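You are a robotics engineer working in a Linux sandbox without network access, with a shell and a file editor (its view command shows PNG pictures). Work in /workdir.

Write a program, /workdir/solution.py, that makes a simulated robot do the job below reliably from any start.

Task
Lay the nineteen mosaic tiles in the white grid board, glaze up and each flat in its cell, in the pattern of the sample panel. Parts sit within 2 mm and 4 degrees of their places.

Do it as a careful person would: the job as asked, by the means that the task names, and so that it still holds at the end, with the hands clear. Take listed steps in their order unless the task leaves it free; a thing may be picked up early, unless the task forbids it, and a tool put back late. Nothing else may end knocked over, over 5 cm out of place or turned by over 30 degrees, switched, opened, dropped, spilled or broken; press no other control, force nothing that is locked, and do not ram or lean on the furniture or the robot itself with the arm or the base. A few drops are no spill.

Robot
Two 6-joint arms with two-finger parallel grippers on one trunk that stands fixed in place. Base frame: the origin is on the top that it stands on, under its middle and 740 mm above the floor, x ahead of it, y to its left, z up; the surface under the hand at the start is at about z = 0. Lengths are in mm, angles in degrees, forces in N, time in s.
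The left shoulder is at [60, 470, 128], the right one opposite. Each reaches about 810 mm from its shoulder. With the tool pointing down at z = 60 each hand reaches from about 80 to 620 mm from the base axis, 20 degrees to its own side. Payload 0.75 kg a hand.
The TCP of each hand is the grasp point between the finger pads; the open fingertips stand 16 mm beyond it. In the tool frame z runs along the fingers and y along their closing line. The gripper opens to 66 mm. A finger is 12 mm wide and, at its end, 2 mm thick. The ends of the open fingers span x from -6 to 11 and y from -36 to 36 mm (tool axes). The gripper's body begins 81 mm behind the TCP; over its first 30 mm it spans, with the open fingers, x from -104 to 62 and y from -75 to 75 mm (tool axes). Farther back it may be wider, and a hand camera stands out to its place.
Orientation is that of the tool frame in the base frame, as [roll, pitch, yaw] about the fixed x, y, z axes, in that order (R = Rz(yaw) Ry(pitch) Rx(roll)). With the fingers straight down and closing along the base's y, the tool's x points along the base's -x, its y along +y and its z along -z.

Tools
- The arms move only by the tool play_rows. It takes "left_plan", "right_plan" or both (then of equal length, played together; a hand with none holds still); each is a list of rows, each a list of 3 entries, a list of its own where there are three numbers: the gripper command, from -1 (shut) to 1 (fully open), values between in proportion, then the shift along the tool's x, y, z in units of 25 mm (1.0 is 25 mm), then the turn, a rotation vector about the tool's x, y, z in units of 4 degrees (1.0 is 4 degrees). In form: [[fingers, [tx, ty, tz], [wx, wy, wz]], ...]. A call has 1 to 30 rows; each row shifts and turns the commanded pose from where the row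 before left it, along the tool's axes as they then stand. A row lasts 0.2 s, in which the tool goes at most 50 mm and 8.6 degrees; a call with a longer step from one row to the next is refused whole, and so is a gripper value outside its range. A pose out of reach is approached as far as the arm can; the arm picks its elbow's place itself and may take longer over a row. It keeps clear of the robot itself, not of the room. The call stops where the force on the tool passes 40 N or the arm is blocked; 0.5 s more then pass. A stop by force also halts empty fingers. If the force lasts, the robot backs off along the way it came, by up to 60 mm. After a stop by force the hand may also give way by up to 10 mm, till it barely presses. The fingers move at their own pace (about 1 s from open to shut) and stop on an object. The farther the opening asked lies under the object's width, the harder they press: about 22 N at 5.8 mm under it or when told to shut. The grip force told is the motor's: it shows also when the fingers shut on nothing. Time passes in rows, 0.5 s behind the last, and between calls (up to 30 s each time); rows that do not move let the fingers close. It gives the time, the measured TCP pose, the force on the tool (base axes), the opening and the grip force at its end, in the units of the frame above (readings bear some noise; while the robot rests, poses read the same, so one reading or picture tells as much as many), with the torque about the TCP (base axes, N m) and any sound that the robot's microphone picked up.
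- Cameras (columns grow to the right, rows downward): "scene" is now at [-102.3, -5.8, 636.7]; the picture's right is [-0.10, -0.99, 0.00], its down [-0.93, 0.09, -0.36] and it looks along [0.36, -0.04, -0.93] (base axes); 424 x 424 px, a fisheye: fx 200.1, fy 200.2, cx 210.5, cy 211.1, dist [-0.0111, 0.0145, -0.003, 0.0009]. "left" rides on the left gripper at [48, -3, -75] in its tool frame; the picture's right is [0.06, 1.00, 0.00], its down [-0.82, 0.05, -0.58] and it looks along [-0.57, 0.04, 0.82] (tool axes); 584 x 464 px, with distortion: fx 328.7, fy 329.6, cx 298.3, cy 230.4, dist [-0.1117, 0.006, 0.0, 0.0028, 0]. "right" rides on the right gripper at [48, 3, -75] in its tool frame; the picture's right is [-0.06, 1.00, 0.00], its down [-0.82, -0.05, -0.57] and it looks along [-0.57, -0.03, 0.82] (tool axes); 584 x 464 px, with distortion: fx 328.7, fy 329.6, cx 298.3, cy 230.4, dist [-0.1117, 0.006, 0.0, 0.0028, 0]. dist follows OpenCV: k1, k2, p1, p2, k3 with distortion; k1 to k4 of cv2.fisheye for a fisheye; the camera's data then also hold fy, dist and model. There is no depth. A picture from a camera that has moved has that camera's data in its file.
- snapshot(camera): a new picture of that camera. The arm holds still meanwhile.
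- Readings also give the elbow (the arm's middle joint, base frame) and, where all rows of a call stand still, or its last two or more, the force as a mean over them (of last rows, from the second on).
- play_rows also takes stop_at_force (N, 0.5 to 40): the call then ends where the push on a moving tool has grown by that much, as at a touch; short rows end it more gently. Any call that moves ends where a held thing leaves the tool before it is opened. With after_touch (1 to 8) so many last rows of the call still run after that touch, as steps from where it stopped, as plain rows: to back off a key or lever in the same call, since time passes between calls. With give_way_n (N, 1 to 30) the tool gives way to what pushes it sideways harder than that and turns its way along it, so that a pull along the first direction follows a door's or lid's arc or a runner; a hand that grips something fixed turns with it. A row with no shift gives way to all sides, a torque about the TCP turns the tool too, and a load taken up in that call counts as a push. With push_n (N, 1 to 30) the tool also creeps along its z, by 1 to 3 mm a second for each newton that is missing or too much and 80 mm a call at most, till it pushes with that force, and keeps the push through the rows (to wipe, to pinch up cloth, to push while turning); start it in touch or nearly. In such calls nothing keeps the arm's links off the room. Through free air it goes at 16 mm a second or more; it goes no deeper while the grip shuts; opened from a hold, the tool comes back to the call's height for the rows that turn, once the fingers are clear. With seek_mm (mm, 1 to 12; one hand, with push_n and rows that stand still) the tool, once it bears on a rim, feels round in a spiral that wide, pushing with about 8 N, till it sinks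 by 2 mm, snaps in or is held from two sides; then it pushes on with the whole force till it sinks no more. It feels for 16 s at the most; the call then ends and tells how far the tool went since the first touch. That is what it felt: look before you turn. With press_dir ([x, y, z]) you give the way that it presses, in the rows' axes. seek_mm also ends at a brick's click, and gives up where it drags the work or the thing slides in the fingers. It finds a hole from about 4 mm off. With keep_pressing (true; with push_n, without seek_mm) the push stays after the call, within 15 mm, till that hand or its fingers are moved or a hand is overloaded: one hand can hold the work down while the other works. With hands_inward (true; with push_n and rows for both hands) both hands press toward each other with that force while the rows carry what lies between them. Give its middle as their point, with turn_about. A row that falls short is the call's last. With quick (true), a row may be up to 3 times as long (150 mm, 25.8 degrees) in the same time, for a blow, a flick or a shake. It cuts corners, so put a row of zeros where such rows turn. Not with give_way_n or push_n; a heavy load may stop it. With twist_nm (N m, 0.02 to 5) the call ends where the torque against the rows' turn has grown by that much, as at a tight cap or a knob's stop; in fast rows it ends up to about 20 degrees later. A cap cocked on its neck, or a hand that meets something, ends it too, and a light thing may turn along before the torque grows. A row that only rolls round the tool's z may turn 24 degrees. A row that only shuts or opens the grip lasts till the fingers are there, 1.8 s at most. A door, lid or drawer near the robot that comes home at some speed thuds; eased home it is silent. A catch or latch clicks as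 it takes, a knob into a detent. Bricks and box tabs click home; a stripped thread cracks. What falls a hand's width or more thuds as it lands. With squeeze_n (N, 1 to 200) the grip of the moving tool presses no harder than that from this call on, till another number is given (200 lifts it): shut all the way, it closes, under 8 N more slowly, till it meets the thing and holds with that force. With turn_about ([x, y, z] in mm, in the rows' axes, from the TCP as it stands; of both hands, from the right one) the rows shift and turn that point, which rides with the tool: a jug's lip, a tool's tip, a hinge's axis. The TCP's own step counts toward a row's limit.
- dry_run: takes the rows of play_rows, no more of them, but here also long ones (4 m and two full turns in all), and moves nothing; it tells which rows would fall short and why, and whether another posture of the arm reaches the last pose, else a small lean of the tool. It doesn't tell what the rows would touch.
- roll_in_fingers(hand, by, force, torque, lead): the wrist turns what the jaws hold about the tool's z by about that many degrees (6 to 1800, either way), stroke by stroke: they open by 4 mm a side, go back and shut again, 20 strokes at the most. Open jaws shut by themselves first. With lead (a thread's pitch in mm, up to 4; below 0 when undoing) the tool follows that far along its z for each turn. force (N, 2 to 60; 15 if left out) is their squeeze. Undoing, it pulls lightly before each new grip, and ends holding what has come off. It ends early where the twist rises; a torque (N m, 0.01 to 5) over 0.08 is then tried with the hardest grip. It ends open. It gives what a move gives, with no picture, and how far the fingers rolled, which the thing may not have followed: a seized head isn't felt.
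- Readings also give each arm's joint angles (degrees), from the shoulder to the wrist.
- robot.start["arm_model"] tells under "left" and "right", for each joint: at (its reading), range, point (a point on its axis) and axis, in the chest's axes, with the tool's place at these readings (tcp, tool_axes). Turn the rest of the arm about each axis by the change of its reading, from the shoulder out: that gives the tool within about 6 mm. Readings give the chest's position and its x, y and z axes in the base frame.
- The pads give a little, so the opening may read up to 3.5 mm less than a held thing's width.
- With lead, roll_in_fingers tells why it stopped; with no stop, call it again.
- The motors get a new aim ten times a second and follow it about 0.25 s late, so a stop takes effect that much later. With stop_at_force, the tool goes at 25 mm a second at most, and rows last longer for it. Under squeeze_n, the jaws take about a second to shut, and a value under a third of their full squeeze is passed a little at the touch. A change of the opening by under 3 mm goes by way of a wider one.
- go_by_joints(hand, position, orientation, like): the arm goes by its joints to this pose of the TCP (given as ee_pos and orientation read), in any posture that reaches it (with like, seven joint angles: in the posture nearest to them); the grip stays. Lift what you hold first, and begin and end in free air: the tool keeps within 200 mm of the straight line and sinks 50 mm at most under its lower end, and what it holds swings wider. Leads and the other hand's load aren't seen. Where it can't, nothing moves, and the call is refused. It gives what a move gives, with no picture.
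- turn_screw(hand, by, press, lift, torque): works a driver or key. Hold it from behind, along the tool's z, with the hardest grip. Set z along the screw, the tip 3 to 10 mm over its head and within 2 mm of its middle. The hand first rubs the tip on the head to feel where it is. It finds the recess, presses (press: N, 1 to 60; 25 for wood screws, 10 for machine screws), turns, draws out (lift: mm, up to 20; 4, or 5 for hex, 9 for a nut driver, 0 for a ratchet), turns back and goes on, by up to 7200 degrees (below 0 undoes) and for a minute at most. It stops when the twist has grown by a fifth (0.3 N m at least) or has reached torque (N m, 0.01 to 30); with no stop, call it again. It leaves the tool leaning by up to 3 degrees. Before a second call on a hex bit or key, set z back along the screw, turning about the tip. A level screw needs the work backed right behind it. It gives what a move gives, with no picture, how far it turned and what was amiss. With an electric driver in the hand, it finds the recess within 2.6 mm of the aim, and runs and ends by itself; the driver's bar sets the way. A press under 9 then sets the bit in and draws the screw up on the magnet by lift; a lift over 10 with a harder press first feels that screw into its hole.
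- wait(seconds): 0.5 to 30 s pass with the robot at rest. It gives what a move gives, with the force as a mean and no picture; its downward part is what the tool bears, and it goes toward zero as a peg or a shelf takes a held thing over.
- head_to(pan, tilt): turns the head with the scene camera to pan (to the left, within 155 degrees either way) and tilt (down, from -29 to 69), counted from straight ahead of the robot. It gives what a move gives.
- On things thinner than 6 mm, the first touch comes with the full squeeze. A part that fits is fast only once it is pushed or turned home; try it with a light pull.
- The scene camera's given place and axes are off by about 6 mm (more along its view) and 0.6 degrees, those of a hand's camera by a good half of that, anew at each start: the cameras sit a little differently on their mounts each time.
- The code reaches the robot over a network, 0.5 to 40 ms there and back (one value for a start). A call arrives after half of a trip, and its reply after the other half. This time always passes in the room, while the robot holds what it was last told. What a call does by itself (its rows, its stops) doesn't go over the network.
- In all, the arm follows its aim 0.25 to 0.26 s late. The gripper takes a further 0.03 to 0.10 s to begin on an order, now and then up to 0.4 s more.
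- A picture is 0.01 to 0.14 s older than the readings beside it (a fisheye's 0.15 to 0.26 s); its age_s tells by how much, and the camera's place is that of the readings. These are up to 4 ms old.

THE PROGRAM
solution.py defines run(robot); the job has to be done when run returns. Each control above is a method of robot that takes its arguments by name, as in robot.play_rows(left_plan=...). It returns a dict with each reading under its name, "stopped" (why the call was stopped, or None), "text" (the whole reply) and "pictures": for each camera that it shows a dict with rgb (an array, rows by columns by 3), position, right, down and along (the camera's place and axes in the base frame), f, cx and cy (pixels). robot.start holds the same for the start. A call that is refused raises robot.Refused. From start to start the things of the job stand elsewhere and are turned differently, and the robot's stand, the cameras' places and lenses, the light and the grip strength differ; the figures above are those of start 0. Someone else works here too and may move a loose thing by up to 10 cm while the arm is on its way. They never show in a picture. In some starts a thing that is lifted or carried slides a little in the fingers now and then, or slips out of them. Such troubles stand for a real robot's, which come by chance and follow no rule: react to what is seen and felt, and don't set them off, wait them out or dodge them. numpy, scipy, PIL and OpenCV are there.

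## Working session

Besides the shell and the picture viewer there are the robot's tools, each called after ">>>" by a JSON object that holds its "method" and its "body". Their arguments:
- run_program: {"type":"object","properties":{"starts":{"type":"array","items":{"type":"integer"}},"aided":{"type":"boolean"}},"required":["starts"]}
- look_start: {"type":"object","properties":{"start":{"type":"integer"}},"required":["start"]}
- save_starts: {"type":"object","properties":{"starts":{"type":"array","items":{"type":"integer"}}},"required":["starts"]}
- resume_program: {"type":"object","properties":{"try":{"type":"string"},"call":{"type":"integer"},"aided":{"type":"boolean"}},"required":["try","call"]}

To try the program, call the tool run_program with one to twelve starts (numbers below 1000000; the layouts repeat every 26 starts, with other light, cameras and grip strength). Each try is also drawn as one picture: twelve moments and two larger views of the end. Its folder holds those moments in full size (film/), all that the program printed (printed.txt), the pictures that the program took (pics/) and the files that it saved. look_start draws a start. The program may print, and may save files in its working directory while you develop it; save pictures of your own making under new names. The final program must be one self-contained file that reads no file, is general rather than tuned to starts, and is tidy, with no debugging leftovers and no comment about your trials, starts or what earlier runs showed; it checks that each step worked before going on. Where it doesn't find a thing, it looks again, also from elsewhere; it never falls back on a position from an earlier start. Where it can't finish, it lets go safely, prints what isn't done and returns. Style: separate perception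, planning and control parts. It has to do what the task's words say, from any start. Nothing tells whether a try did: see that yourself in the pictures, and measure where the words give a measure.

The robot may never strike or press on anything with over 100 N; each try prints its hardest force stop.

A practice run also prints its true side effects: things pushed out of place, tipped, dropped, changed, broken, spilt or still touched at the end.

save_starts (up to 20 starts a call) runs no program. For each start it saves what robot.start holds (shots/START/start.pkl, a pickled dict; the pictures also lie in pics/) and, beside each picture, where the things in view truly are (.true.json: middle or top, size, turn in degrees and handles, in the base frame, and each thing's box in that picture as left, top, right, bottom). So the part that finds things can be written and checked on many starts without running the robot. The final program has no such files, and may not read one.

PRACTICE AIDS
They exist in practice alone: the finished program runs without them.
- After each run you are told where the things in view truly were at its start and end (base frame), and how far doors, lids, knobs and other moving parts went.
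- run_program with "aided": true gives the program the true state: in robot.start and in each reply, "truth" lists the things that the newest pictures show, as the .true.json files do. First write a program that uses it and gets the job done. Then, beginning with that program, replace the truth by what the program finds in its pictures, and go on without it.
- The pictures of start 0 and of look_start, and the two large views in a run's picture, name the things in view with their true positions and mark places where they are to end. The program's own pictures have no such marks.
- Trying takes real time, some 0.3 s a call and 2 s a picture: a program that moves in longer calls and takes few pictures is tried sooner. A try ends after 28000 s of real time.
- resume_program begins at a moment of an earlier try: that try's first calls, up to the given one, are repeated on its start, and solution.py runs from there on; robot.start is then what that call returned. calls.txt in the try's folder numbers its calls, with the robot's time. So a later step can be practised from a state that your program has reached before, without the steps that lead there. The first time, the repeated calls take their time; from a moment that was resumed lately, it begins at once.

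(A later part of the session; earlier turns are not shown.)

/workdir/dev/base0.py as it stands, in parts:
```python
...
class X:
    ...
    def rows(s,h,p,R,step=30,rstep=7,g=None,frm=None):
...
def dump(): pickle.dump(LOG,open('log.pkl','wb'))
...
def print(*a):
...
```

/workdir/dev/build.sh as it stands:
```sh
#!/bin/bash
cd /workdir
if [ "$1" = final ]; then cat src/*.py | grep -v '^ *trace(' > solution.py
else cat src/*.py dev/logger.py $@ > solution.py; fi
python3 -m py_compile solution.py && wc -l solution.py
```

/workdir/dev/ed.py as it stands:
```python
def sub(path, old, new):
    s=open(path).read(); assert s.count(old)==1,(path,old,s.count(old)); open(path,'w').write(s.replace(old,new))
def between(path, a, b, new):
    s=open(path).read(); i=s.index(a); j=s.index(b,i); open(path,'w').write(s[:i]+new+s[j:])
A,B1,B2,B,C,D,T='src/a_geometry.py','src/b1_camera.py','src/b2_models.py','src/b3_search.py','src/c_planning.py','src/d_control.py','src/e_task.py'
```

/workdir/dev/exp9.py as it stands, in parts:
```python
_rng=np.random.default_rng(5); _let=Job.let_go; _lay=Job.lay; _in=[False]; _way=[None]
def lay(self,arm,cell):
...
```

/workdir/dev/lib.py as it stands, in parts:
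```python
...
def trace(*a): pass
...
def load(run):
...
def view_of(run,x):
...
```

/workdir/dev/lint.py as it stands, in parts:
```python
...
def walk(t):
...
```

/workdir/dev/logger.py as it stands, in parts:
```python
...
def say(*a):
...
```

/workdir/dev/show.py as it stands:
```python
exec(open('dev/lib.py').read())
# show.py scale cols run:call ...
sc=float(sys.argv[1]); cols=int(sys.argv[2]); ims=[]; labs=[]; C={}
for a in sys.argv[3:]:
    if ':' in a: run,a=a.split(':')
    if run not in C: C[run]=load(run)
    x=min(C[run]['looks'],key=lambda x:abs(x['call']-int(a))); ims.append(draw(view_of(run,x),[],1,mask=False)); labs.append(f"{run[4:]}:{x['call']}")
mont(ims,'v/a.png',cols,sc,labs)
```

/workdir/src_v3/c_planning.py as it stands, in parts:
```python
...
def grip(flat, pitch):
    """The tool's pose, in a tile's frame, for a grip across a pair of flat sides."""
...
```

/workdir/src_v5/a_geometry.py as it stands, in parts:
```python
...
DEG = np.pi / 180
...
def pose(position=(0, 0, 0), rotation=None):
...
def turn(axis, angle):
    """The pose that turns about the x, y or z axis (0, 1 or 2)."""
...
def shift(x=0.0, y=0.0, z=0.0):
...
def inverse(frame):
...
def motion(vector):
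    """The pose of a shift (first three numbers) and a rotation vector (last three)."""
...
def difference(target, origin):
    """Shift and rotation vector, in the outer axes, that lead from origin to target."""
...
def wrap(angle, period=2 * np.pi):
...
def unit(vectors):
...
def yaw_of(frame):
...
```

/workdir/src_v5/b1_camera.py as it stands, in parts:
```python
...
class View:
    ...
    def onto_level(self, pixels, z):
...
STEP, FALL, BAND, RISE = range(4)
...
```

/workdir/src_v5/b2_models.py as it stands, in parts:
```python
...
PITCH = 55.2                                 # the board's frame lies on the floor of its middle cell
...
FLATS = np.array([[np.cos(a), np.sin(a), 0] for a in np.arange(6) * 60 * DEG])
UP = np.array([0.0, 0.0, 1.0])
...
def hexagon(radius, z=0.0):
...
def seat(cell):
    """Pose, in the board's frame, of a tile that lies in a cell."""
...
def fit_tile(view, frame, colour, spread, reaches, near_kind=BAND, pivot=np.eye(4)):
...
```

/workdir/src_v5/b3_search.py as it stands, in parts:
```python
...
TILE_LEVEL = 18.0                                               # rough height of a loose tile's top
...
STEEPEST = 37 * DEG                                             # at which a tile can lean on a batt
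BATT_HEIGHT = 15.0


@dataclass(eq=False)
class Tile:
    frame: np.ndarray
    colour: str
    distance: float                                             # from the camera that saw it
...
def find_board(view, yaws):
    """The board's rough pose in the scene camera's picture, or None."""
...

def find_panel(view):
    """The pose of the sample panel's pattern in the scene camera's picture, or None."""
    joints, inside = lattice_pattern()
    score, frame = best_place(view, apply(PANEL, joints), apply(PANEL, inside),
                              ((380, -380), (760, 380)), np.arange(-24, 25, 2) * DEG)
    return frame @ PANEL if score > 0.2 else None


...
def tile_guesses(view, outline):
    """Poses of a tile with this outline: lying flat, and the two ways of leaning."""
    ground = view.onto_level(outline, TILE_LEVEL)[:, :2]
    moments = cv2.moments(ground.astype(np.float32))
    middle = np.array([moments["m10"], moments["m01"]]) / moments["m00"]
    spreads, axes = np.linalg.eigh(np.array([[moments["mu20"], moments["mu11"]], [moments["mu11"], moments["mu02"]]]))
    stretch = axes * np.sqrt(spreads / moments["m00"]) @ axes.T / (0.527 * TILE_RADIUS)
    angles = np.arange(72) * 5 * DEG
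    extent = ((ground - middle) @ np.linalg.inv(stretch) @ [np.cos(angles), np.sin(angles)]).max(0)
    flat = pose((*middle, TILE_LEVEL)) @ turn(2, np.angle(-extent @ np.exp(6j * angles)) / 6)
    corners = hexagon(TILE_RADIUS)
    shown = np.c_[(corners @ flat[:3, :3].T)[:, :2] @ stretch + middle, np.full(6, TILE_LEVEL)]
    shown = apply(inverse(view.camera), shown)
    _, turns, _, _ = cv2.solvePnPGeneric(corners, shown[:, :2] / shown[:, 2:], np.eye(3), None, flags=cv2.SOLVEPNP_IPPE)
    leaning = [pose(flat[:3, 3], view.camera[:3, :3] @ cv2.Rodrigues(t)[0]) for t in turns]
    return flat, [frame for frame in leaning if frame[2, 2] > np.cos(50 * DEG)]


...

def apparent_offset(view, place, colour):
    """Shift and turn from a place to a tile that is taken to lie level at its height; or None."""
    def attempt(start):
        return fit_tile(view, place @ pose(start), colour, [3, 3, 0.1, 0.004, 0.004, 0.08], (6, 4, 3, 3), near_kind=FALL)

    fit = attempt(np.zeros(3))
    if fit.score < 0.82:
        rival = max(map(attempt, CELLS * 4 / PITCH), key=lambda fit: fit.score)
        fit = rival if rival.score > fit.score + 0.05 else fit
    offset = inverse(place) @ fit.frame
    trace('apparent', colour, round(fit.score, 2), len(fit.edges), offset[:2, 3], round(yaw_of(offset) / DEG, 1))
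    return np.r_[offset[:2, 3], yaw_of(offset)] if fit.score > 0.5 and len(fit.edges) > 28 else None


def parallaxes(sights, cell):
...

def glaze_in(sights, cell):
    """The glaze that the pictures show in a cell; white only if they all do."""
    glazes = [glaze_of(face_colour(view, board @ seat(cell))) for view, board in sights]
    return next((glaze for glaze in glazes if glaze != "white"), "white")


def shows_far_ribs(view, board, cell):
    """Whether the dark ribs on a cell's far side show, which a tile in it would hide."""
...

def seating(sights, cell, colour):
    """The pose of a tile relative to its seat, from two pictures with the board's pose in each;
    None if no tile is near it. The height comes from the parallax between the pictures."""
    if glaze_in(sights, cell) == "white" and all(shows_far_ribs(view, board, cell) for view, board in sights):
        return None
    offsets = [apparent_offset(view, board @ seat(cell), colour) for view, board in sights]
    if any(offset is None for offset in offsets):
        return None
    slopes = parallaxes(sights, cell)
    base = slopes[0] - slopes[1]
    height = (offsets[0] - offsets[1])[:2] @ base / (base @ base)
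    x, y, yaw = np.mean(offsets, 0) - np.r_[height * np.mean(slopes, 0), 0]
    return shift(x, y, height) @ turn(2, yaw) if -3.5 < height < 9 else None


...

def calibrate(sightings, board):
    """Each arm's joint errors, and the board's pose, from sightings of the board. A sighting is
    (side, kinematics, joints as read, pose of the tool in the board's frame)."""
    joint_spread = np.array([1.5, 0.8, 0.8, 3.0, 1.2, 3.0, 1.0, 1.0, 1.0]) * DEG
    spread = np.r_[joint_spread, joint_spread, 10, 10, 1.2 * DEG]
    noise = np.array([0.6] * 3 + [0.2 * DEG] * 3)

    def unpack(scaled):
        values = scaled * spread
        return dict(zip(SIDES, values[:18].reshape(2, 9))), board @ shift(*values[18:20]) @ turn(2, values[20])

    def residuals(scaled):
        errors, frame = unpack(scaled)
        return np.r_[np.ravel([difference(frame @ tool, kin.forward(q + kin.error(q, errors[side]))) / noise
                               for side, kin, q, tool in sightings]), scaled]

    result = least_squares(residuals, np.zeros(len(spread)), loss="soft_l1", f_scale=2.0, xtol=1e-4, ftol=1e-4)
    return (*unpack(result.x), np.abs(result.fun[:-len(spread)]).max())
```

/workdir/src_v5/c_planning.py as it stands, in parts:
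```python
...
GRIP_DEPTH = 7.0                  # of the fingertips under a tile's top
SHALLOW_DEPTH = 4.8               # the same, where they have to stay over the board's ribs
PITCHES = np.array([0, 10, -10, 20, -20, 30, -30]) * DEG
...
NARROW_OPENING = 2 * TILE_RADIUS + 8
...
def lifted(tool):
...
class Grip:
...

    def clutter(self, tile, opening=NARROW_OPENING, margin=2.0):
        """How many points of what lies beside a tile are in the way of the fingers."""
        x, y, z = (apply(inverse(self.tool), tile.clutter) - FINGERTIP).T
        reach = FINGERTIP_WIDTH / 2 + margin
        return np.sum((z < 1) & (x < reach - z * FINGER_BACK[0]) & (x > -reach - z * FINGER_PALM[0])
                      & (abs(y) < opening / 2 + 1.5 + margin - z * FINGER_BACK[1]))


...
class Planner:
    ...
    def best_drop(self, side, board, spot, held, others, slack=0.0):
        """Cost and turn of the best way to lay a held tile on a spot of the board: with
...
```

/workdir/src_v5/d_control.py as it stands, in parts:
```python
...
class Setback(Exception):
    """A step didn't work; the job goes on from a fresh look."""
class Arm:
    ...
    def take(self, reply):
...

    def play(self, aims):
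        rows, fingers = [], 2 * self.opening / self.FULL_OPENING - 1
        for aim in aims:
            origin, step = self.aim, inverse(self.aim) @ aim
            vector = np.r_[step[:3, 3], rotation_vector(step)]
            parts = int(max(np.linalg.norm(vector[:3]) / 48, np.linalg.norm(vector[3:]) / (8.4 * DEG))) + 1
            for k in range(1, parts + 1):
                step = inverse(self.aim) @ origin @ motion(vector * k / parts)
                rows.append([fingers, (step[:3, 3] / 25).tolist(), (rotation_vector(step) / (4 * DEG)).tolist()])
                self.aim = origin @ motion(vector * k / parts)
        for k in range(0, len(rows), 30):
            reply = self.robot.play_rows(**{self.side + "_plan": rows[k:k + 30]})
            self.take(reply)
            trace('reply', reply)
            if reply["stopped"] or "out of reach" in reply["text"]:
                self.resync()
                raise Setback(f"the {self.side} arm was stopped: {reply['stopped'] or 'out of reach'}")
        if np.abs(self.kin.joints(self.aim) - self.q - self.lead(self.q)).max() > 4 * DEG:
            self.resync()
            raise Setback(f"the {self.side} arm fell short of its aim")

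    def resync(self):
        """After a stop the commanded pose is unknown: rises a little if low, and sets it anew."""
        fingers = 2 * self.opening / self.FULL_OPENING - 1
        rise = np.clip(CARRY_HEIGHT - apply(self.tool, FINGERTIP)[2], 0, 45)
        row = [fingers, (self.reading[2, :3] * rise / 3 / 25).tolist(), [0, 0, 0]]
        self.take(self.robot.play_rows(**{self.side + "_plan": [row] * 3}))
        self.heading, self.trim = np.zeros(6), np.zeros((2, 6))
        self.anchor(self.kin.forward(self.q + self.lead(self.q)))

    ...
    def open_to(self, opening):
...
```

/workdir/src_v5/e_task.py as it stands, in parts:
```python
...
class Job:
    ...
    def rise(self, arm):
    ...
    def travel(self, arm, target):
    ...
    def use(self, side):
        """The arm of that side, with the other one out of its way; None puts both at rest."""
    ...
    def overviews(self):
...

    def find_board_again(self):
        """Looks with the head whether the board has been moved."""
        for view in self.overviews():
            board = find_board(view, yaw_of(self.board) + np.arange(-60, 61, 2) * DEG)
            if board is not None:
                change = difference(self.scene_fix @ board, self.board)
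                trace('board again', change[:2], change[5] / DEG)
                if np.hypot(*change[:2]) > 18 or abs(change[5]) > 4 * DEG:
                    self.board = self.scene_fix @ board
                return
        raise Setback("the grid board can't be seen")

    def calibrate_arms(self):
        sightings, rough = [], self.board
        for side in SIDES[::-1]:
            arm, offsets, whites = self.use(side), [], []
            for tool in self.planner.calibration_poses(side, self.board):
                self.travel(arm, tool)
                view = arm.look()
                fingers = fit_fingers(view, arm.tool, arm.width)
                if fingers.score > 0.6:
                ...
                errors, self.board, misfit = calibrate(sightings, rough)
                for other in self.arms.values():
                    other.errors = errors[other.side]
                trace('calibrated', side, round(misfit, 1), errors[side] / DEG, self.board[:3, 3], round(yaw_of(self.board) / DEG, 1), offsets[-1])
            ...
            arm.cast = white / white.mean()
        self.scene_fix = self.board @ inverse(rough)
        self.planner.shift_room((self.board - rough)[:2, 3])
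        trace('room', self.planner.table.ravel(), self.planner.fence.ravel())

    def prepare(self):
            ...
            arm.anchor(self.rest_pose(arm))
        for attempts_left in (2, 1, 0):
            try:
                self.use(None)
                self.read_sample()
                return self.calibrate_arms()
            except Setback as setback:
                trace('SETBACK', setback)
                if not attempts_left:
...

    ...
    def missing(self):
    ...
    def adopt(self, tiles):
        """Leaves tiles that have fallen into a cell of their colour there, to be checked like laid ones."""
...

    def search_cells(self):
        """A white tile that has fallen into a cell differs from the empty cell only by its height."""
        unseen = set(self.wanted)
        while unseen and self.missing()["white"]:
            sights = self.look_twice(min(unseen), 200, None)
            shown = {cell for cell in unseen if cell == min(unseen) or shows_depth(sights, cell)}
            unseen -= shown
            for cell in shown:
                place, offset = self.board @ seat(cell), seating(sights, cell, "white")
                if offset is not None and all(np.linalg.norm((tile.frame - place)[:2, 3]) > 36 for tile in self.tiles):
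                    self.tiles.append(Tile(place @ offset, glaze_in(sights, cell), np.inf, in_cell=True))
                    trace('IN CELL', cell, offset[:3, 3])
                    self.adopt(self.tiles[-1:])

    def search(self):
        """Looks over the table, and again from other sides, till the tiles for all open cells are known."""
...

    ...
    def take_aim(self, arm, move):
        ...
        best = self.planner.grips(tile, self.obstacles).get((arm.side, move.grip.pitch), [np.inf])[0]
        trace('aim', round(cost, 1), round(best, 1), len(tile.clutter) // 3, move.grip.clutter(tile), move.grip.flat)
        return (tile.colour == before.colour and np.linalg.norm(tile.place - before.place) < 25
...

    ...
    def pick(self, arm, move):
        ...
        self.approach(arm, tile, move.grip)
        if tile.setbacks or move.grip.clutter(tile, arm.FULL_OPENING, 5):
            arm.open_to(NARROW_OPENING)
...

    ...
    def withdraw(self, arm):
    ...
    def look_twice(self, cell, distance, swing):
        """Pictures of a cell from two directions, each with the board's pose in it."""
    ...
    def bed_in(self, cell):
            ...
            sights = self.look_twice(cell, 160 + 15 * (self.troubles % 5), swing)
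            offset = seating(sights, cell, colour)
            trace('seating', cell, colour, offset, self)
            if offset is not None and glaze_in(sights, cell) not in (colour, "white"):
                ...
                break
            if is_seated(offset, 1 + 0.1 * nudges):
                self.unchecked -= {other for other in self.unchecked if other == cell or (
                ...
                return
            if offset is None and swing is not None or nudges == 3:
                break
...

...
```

```bash
cd /workdir && cat > dev/t69.py <<'E'
exec(open('dev/lib.py').read())
D=pickle.load(open('dev/pairs.pkl','rb'))
WAYS=[np.array([np.cos(a),np.sin(a),0]) for a in np.arange(12)*30*DEG]
RESTS=[np.eye(4)]+[motion(np.r_[r*w+2.6*UP,5.6*DEG*np.cross(w,UP)]) for r in (1.7,3.7) for w in WAYS]+[shift(z=5)@turn(2,a*DEG) for a in (-16,-8,8,16)]
def hyp(sights,cell,colour):
    out=[]
    for rest in RESTS:
        fits=[fit_tile(v,b@seat(cell)@rest,colour,[1.0,1.0,.1,.004,.004,.05],(4,3),FALL) for v,b in sights]
        offs=[inverse(b@seat(cell)@rest)@f.frame for (v,b),f in zip(sights,fits)]
        out.append([np.r_[f.score,len(f.edges),o[:2,3],yaw_of(o)] for f,o in zip(fits,offs)])
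    return np.array(out)
k=int(sys.argv[1]); R=[]
for d in D[k::2]:
    sights=[(view_of(d['run'],y),b) for y,b in d['rec']]
    R.append(dict({a:b for a,b in d.items() if a!='rec'},H=hyp(sights,d['cell'],d['colour']),slopes=parallaxes(sights,d['cell']),rests=RESTS))
pickle.dump(R,open(f'dev/h{k}.pkl','wb'))
E
time (python3 dev/t69.py 0 & python3 dev/t69.py 1; wait)
cat > dev/t70.py <<'E'
exec(open('dev/lib.py').read())
R=sum((pickle.load(open(f'dev/h{k}.pkl','rb')) for k in (0,1)),[])
C=[r for r in R if r['tilt']>1 or r['true'][2]>1]; S=[r for r in R if not(r['tilt']>1 or r['true'][2]>1)]
def merit(r,k):
    H=r['H']; return H[:,:,0].mean(1)-k*(H[:,:,2:4]**2).sum((1,2))
q=[0,1,5,50,90,95,99,100]
for k in (0,.01,.02,.03,.05):
    f=lambda r:(lambda m:m[1:].max()-m[0])(merit(r,k))
    print(k,'seated',np.percentile([f(r) for r in S],q),'cocked',np.sort([f(r) for r in C])[:12])
k=.02
print('best merit seated',np.percentile([merit(r,k).max() for r in S],q),'cocked',np.percentile([merit(r,k).max() for r in C],q))
E=[]
for r in C:
    i=merit(r,k).argmax(); o=r['rests'][i][:2,3]+r['H'][i,:,2:4].mean(0); E.append(abs(wrap(np.arctan2(*o[::-1])-np.arctan2(*r['true'][1::-1])))/DEG)
print(np.percentile(E,q))
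for r in R:
    m=merit(r,k); g=m[1:].max()-m[0]; c=r['tilt']>1 or r['true'][2]>1
    if (c and g<.1) or (not c and g>-.06): print(r['run'],r['call'],r['colour'],c,round(g,2),r['true'],r['H'][0,:,:4].ravel(),m[1:].argmax()+1,np.ravel(r['slopes']))
E
python3 dev/t70.py
```

```text
0 seated [-0.34 -0.27 -0.25 -0.15 -0.04 -0.    0.09  0.24] cocked [0.04 0.07 0.07 0.07 0.08 0.11 0.11 0.13 0.14 0.15 0.18 0.18]
0.01 seated [-0.38 -0.32 -0.29 -0.19 -0.09 -0.06  0.04  0.17] cocked [0.06 0.08 0.09 0.09 0.1  0.11 0.12 0.12 0.17 0.19 0.2  0.2 ]
0.02 seated [-0.41 -0.36 -0.33 -0.23 -0.14 -0.1  -0.02  0.1 ] cocked [0.03 0.05 0.08 0.09 0.1  0.11 0.13 0.17 0.18 0.2  0.21 0.24]
0.03 seated [-0.45 -0.41 -0.37 -0.26 -0.16 -0.12 -0.06  0.03] cocked [-0.05  0.04  0.06  0.09  0.11  0.14  0.15  0.18  0.19  0.2   0.24  0.26]
0.05 seated [-0.52 -0.5  -0.46 -0.31 -0.2  -0.15 -0.09 -0.01] cocked [-0.12  0.05  0.07  0.12  0.13  0.15  0.17  0.18  0.18  0.2   0.27  0.28]
best merit seated [0.63 0.71 0.75 0.89 0.94 0.95 0.97 0.97] cocked [0.67 0.68 0.72 0.84 0.9  0.92 0.94 0.94]
[  0.36   0.65   1.38   8.68  27.02  29.69  79.09 152.34]
017_start16 563 white False 0.1 [-0.13  0.19  0.  ] [ 0.7  42.   -0.    0.35  0.65 42.   -0.11 -0.32] 4 [-0.1   0.08 -0.26  0.7 ]
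017_start16 601 white False -0.01 [0.32 0.73 0.  ] [ 0.7  42.   -0.22  0.05  0.59 42.    0.56  0.85] 2 [-0.08 -0.09 -0.59 -0.49]
017_start36 571 white False 0.0 [-0.48  0.86  0.  ] [ 0.85 42.   -0.15  0.93  0.73 42.    0.02  0.26] 3 [-0.03  0.08 -0.29  0.65]
018_start16 584 white True 0.08 [-0.49  1.63  3.  ] [ 0.83 42.    0.02  0.6   0.76 42.   -0.07  1.33] 5 [ 0.   -0.49  0.27  0.06]
018_start24 537 white False -0.05 [ 0.13 -0.07  0.  ] [ 0.98 42.    0.29  0.24  0.58 42.    0.56  0.37] 2 [-0.13 -0.01 -0.76  0.09]
018_start24 633 white False -0.02 [0.19 0.41 0.  ] [ 0.95 42.    0.34 -0.46  0.64 42.   -0.41 -0.26] 12 [0.01 0.1  0.68 0.02]
018_start48 503 white True 0.09 [-1.04 -1.22  3.  ] [ 0.86 42.   -0.62 -1.06  0.78 42.    0.24 -0.31] 10 [0.1  0.04 0.65 0.34]
018_start6 531 white False -0.05 [ 1.17 -0.51  0.  ] [ 0.98 42.    0.05 -0.24  0.68 42.    0.37 -0.4 ] 12 [-0.07  0.07 -0.46  0.56]
017_start24 648 white False -0.02 [-0.78 -1.04  0.  ] [ 0.83 42.   -0.14 -0.36  0.73 42.   -0.23  0.11] 10 [-0.1   0.   -0.06 -0.7 ]
017_start36 590 white False 0.02 [-0.54  0.16  0.  ] [ 0.79 42.   -0.65  0.31  0.65 42.    0.01  0.22] 7 [-0.07 -0.04 -0.58 -0.4 ]
017_start48 78 green True 0.03 [1.53 1.25 3.  ] [ 0.86 42.    0.14 -0.15  0.64 42.    0.48 -0.16] 2 [ 0.12 -0.06  0.66 -0.36]
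018_start48 507 white True 0.05 [-1.  -1.2  3. ] [ 0.9  42.   -0.67 -1.16  0.83 42.    0.38 -0.86] 10 [0.11 0.   0.72 0.12]
real	1m57.033s
user	3m36.364s
sys	0m7.497s
```

```bash
cd /workdir && awk '{n=substr($1,2)+0} n>=526&&n<=540' runs/018_start48/out.txt | cut -c1-120; grep -E "^52[4-8] " runs/018_start48/calls.txt | cut -c1-300; rm -f v/a.png; python3 dev/show.py 0.9 3 018_start48:522 524 533
```

```text
[526] TEXT left joints allow a turn about the tool's z of: [30.0, -50.0] | stops so far: 1, the hardest at 40 N | stoppe
[528] SETBACK the left arm was stopped: stopped in row 1 (left hand): the force on the tool passed its limit at 40 N (th
[529] MOVE 14 left white [182.7 369.6  11.1] tilt 0 grip 10 0.0 0 cell 8 cost 7.5
[531]   tile white [182.6 369.8  11.1] 0 d 167 err [-2.4 -1.1  0.9] true tilt 0
[531]   aim 5.3 5.3 40 0 1
[533]   near [-0.9  0.9  0.5] 0.3 [182.6 369.8  11.3]
[534]   opening 59.0 59.0
[535]   settled 1 0.76 [-0.3  0.7 -0.8 -0.4 -0.2  0.1]
[536]   down [-1.7  0.7  3.1]
[538]   settled 2 0.88 [ 0.3 -1.6 -0.9 -0.7 -0.3 -1. ]
[539]   opening 0 50.1
524 815.7 s snapshot
525 817.1 s play_rows
526 818.4 s play_rows
527 819.5 s play_rows
528 820.2 s go_by_joints
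```

View /workdir/v/a.png

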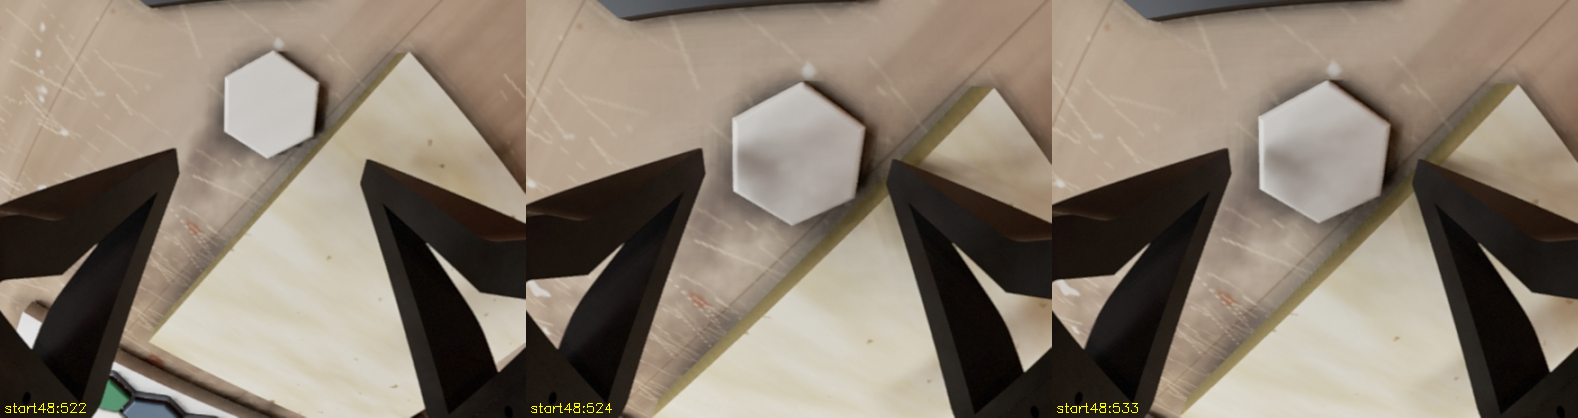

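```bash
cd /workdir && cat > /tmp/e4.py <<'E'
exec(open('dev/ed.py').read())
between(B,"def apparent_offset(","def glaze_in(","")
between(B,"def seating(","def calibrate(",'''def seating(sights, cell, colour, doubt=0.0):
    """The pose of a tile relative to its seat, from pictures with the board's pose in each; None if
    no tile is near it. To count as seated it must fit so better, by the doubt, than resting on a rib."""
    def rated(rest):
        places = [board @ seat(cell) @ rest for _, board in sights]
        fits = [fit_tile(view, place, colour, [1, 1, 0.1, 0.004, 0.004, 0.05], (4, 3), FALL)
                for (view, _), place in zip(sights, places)]
        slips = np.array([difference(inverse(place) @ fit.frame, np.eye(4)) for place, fit in zip(places, fits)])
        merit = np.mean([fit.score * (len(fit.edges) > 28) for fit in fits]) - 0.02 * np.sum(slips[:, :2] ** 2)
        return merit + doubt * (not is_seated(rest)), rest @ motion(slips.mean(0))

    if glaze_in(sights, cell) == "white" and all(shows_far_ribs(view, board, cell) for view, board in sights):
        return None
    merit, offset = max(map(rated, RESTS), key=lambda rating: rating[0])
    trace('merit', round(merit, 2), round(rated(RESTS[0])[0], 2))
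    return offset if merit > 0.58 else None


def is_seated(offset):
    return offset is not None and offset[2, 3] < 1


''')
sub(B,'''BATT_HEIGHT = 15.0
''','''BATT_HEIGHT = 15.0
# How a tile can come to rest at a cell, relative to its seat: in it, with one side on a rib, or askew on all ribs.
RESTS = [np.eye(4),
         *(motion(np.r_[reach * way + 2.6 * UP, 5.6 * DEG * np.cross(way, UP)])
           for reach in (1.7, 3.7) for way in np.r_[FLATS, unit(hexagon(1))]),
         *(shift(z=5) @ turn(2, yaw * DEG) for yaw in (-16, -8, 8, 16))]
''')
sub(B,"    ground = view.onto_level(outline, TILE_LEVEL)[:, :2]\n    moments = cv2.moments(ground.astype(np.float32))\n",
"    ground = cv2.convexHull(view.onto_level(outline, TILE_LEVEL)[:, :2].astype(np.float32))[:, 0]\n    moments = cv2.moments(ground)\n")
sub(C,"SHALLOW_DEPTH = 4.8 ","SHALLOW_DEPTH = 4.0 ")
sub(C,"def clutter(self, tile, opening=NARROW_OPENING, margin=2.0):","def clutter(self, tile, margin):")
sub(C,"(abs(y) < opening / 2 + 1.5","(abs(y) < NARROW_OPENING / 2 + 1.5")
sub(T,"if tile.setbacks or move.grip.clutter(tile, arm.FULL_OPENING, 5):","if tile.setbacks or len(tile.clutter):")
sub(T,"move.grip.clutter(tile), ","move.grip.clutter(tile, 2), ")
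between(T,"    def search_cells(","    def search(",'''    def search_cells(self):
        """Looks at the open cells from two sides, since a white tile that has fallen into one is easily missed."""
        for cell in self.wanted:
            place = self.board @ seat(cell)
            if self.missing()["white"] and all(np.linalg.norm((tile.frame - place)[:2, 3]) > 36 for tile in self.tiles):
                sights = self.look_twice(cell, 170, None)
                offset = seating(sights, cell, "white")
                if offset is not None:
                    trace('IN CELL', cell, offset[:3, 3])
                    self.tiles.append(Tile(self.board @ seat(cell) @ offset, glaze_in(sights, cell), np.inf, in_cell=True))
                    self.adopt(self.tiles[-1:])

''')
sub(T,"offset = seating(sights, cell, colour)\n","offset = seating(sights, cell, colour, 0.05 - 0.035 * nudges)\n")
between(T,"            if is_seated(offset, 1 + 0.1","            if offset is None and swing",'''            if is_seated(offset):
                return self.unchecked.remove(cell)
''')
between(T,"    def find_board_again(","    def calibrate_arms(",'''    def board_from_head(self):
        for view in self.overviews():
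            board = find_board(view, yaw_of(self.board) + np.arange(-60, 61, 2) * DEG)
            if board is not None:
                return board
        raise Setback("the grid board can't be seen")

    def find_board_again(self):
        board = self.scene_fix @ self.board_from_head()
        trace('board again', difference(board, self.board)[[0, 1, 5]] * [1, 1, 57.3])
        if has_moved(board, self.board, 18):
            self.board = board

''')
sub(T,'''        self.scene_fix = self.board @ inverse(rough)
''','''        self.use(None)
        if has_moved(self.board_from_head(), rough, 8):
            raise Setback("the board has been moved during the calibration")
        self.scene_fix = self.board @ inverse(rough)
''')
sub(T,"        for attempts_left in (2, 1, 0):\n            try:\n                self.use(None)","        for attempts_left in (3, 2, 1, 0):\n            try:\n                self.use(None)")
sub(B,'''def find_panel(''','''def has_moved(board, before, limit):
    change = difference(board, before)
    return np.hypot(*change[:2]) > limit or abs(change[5]) > 4 * DEG


def find_panel(''')
sub(D,'''            reply = self.robot.play_rows(**{self.side + "_plan": rows[k:k + 30]})
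            self.take(reply)
            trace('reply', reply)
            if reply["stopped"] or "out of reach" in reply["text"]:
                self.resync()
                raise Setback(f"the {self.side} arm was stopped: {reply['stopped'] or 'out of reach'}")
''','''            trouble = self.send(rows[k:k + 30])
            if trouble:
                self.resync()
                raise Setback(f"the {self.side} arm was stopped: {trouble}")
''')
sub(D,'''    def play(self, aims):''','''    def send(self, rows):
        """Plays rows; returns what has kept them from being played to their end, or None."""
        try:
            reply = self.robot.play_rows(**{self.side + "_plan": rows})
        except self.robot.Refused as refusal:
            return f"refused ({refusal})"
        self.take(reply)
        trace('reply', reply)
        return reply["stopped"] or ("out of reach" if "out of reach" in reply["text"] else None)

    def play(self, aims):''')
sub(D,'''self.take(self.robot.play_rows(**{self.side + "_plan": [row] * 3}))''','''self.send([row] * 3)''')
E
python3 /tmp/e4.py; python3 dev/lint.py; cat > dev/t71.py <<'E'
exec(open('dev/lib.py').read())
D=pickle.load(open('dev/pairs.pkl','rb')); N=Counter()
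for d in D[int(sys.argv[1])::2]:
    o=seating([(view_of(d['run'],y),b) for y,b in d['rec']],d['cell'],d['colour'],.05)
    N[bool(d['tilt']>1 or d['true'][2]>1),None if o is None else bool(is_seated(o))]+=1
print(N)
E
(python3 dev/t71.py 0 & python3 dev/t71.py 1; wait)
```

```text
unused at in jacobian
unused .0 in genexpr
unused .0 in genexpr
unused .0 in genexpr
unused .0 in genexpr
unused across in slope
unused .0 in genexpr
unused .0 in genexpr
unused taken in rib_edges
unused view in fit_fingers
unused tool in fit_fingers
unused spread in fit_fingers
unused f in lambda
unused image in best_place
unused .0 in genexpr
unused signs in find_board
unused view in read_pattern
unused panel in read_pattern
unused .0 in genexpr
unused .0 in genexpr
unused points in clutter_beside
unused .0 in genexpr
unused .0 in genexpr
unused .0 in genexpr
unused .0 in genexpr
unused cell in parallaxes
unused .0 in genexpr
unused cell in glaze_in
unused .0 in genexpr
unused colour in seating
unused .0 in genexpr
unused .0 in genexpr
unused errors in residuals
unused frame in residuals
unused step in route
unused azimuth in route
unused level in route
unused .0 in genexpr
unused .0 in genexpr
unused .0 in genexpr
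unused .0 in genexpr
unused .0 in genexpr
unused .0 in genexpr
unused others in free_spots
unused .0 in genexpr
unused side in set_down
unused others in set_down
unused .0 in genexpr
unused .0 in genexpr
unused covering in next_move
unused .0 in genexpr
unused .0 in genexpr
unused .0 in genexpr
unused .0 in genexpr
unused .0 in genexpr
unused .0 in genexpr
unused .0 in genexpr
unused .0 in genexpr
unused .0 in genexpr
unused p in bed_in
unused globals ['cell', 'flat']
unused methods []
Counter({(False, True): 173, (True, False): 36, (False, False): 5})
Counter({(False, True): 177, (True, False): 34, (False, False): 2})
```

```bash
cd /workdir && cat dev/lint.py; dev/build.sh; python3 dev/lint.py | grep -v "^unused [^gm]"; sed -n '/^def parallax(/,/^def calibrate/p' src/b3_search.py; python3 -m pyflakes --version; python3 -m pycodestyle --version
```

```text
import ast,builtins,sys,symtable
src=open('solution.py').read(); t=symtable.symtable(src,'s','exec')
G={s.get_name() for s in t.get_symbols() if s.is_assigned() or s.is_imported() or s.is_namespace()}|set(dir(builtins)); used=set()
def walk(t):
    for s in t.get_symbols():
        if s.is_referenced() and (s.is_global() or t.get_type()=='module'):
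            used.add(s.get_name())
            if s.get_name() not in G: print('undefined',s.get_name(),'in',t.get_name())
        if t.get_type()=='function' and s.is_local() and not s.is_referenced() and not s.get_name().startswith('_') and s.get_name()!='self' and not any(s.get_name() in [x.get_name() for x in c.get_symbols()] for c in t.get_children()): print('unused',s.get_name(),'in',t.get_name())
    for c in t.get_children(): walk(c)
walk(t)
print('unused globals',sorted(G-set(dir(builtins))-used))
tree=ast.parse(src); attrs={n.attr for n in ast.walk(tree) if isinstance(n,ast.Attribute) and isinstance(n.ctx,ast.Load)}
print('unused methods',[f.name for c in tree.body if isinstance(c,ast.ClassDef) for f in c.body if isinstance(f,ast.FunctionDef) and f.name not in attrs and not f.name.startswith('__')])
1998 solution.py
unused globals ['cell', 'flat']
unused methods []
def parallax(eye, place):
    """How far a point at a place seems to shift over the ground for each mm that it is raised."""
    return (place - eye)[:2] / (eye - place)[2]


def glaze_in(sights, cell):
    """The glaze that the pictures show in a cell; white only if they all do."""
    glazes = [glaze_of(face_colour(view, board @ seat(cell))) for view, board in sights]
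    return next((glaze for glaze in glazes if glaze != "white"), "white")


def shows_far_ribs(view, board, cell):
    """Whether the dark ribs on a cell's far side show, which a tile in it would hide."""
    slope = parallax(apply(inverse(board), view.camera[:3, 3]), seat(cell)[:3, 3])
    far = FLATS[np.argsort(FLATS[:, :2] @ slope)[-2:]]
    ribs = [CELLS[cell] + flat * (PITCH / 2 - 1.2) + 1.5 * UP + np.cross(UP, flat) * along
            for flat in far for along in np.linspace(-9, 9, 5)]
    pixels = view.project(ribs, board)
    dark = view.sample(pixels).mean(1) < 0.7 * face_colour(view, board @ seat(cell)).mean()
    return dark[view.sees(pixels)].sum() >= view.sees(pixels).sum() / 2


def seating(sights, cell, colour, doubt=0.0):
    """The pose of a tile relative to its seat, from pictures with the board's pose in each; None if
    no tile is near it. To count as seated it must fit so better, by the doubt, than resting on a rib."""
    def rated(rest):
        places = [board @ seat(cell) @ rest for _, board in sights]
        fits = [fit_tile(view, place, colour, [1, 1, 0.1, 0.004, 0.004, 0.05], (4, 3), FALL)
                for (view, _), place in zip(sights, places)]
        slips = np.array([difference(inverse(place) @ fit.frame, np.eye(4)) for place, fit in zip(places, fits)])
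        merit = np.mean([fit.score * (len(fit.edges) > 28) for fit in fits]) - 0.02 * np.sum(slips[:, :2] ** 2)
        return merit + doubt * (not is_seated(rest)), rest @ motion(slips.mean(0))

    if glaze_in(sights, cell) == "white" and all(shows_far_ribs(view, board, cell) for view, board in sights):
        return None
    merit, offset = max(map(rated, RESTS), key=lambda rating: rating[0])
    trace('merit', round(merit, 2), round(rated(RESTS[0])[0], 2))
    return offset if merit > 0.58 else None


def is_seated(offset):
    return offset is not None and offset[2, 3] < 1
def calibrate(sightings, board):
python3.13: No module named pyflakes
python3.13: No module named pycodestyle
```

```bash
cd /workdir && cat > dev/exp10.py <<'E'
_deliver=Job.deliver; _done=set(); _rng=np.random.default_rng(int(time.time()))
def _misplace(self,arm,cell,others,tag):
    load=self.load; col=load.tile.colour
    others=[c for c in others if c!=cell and self.planner.best_drop(arm.side,self.board,seat(c),load.held,self.obstacles)[0]<5]
    if not others: return
    o=others[_rng.integers(len(others))]; keep=self.pattern[o]; self.pattern[o]=col; _done.add(tag); say('INJECT',tag,col,'into',o,keep)
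    try: self.lay(arm,o)
    finally: self.pattern[o]=keep
    self.withdraw(arm); self.load=load; raise Setback('injected')
def deliver(self,arm,cell):
    col=self.load.tile.colour; n=len(self.laid); W=self.wanted
    if col=='white' and 'a' not in _done: _misplace(self,arm,cell,[c for c in W if W[c]!='white'],'a')
    elif col=='white' and n>6 and 'b' not in _done: _misplace(self,arm,cell,[c for c in W if W[c]=='white'],'b')
    elif col=='blue' and n>4 and 'c' not in _done: _misplace(self,arm,cell,[c for c in W if W[c]=='green'],'c')
    elif n in (9,13,16) and n not in _done:
        _done.add(n); self.rise(arm)
        cost,tw=self.planner.best_drop(arm.side,self.board,seat(cell),self.load.held,self.obstacles,1)
        self.travel(arm,lifted(self.board@seat(cell)@shift(*_rng.uniform(-40,40,2))@turn(2,tw+_rng.uniform(-.4,.4))@inverse(self.load.held)))
        say('INJECT drop',col); arm.open_to(66); raise Setback('injected')
    elif n==11 and n not in _done: _done.add(n); self.board=shift(*_rng.uniform(-45,45,2))@self.board@turn(2,5*DEG); say('INJECT board')
    elif n==15 and n not in _done: _done.add(n); self.board=self.board@pose(PITCH*FLATS[_rng.integers(6)]); say('INJECT lattice')
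    return _deliver(self,arm,cell)
Job.deliver=deliver
E
dev/build.sh dev/exp10.py
```

```text
2021 solution.py
```

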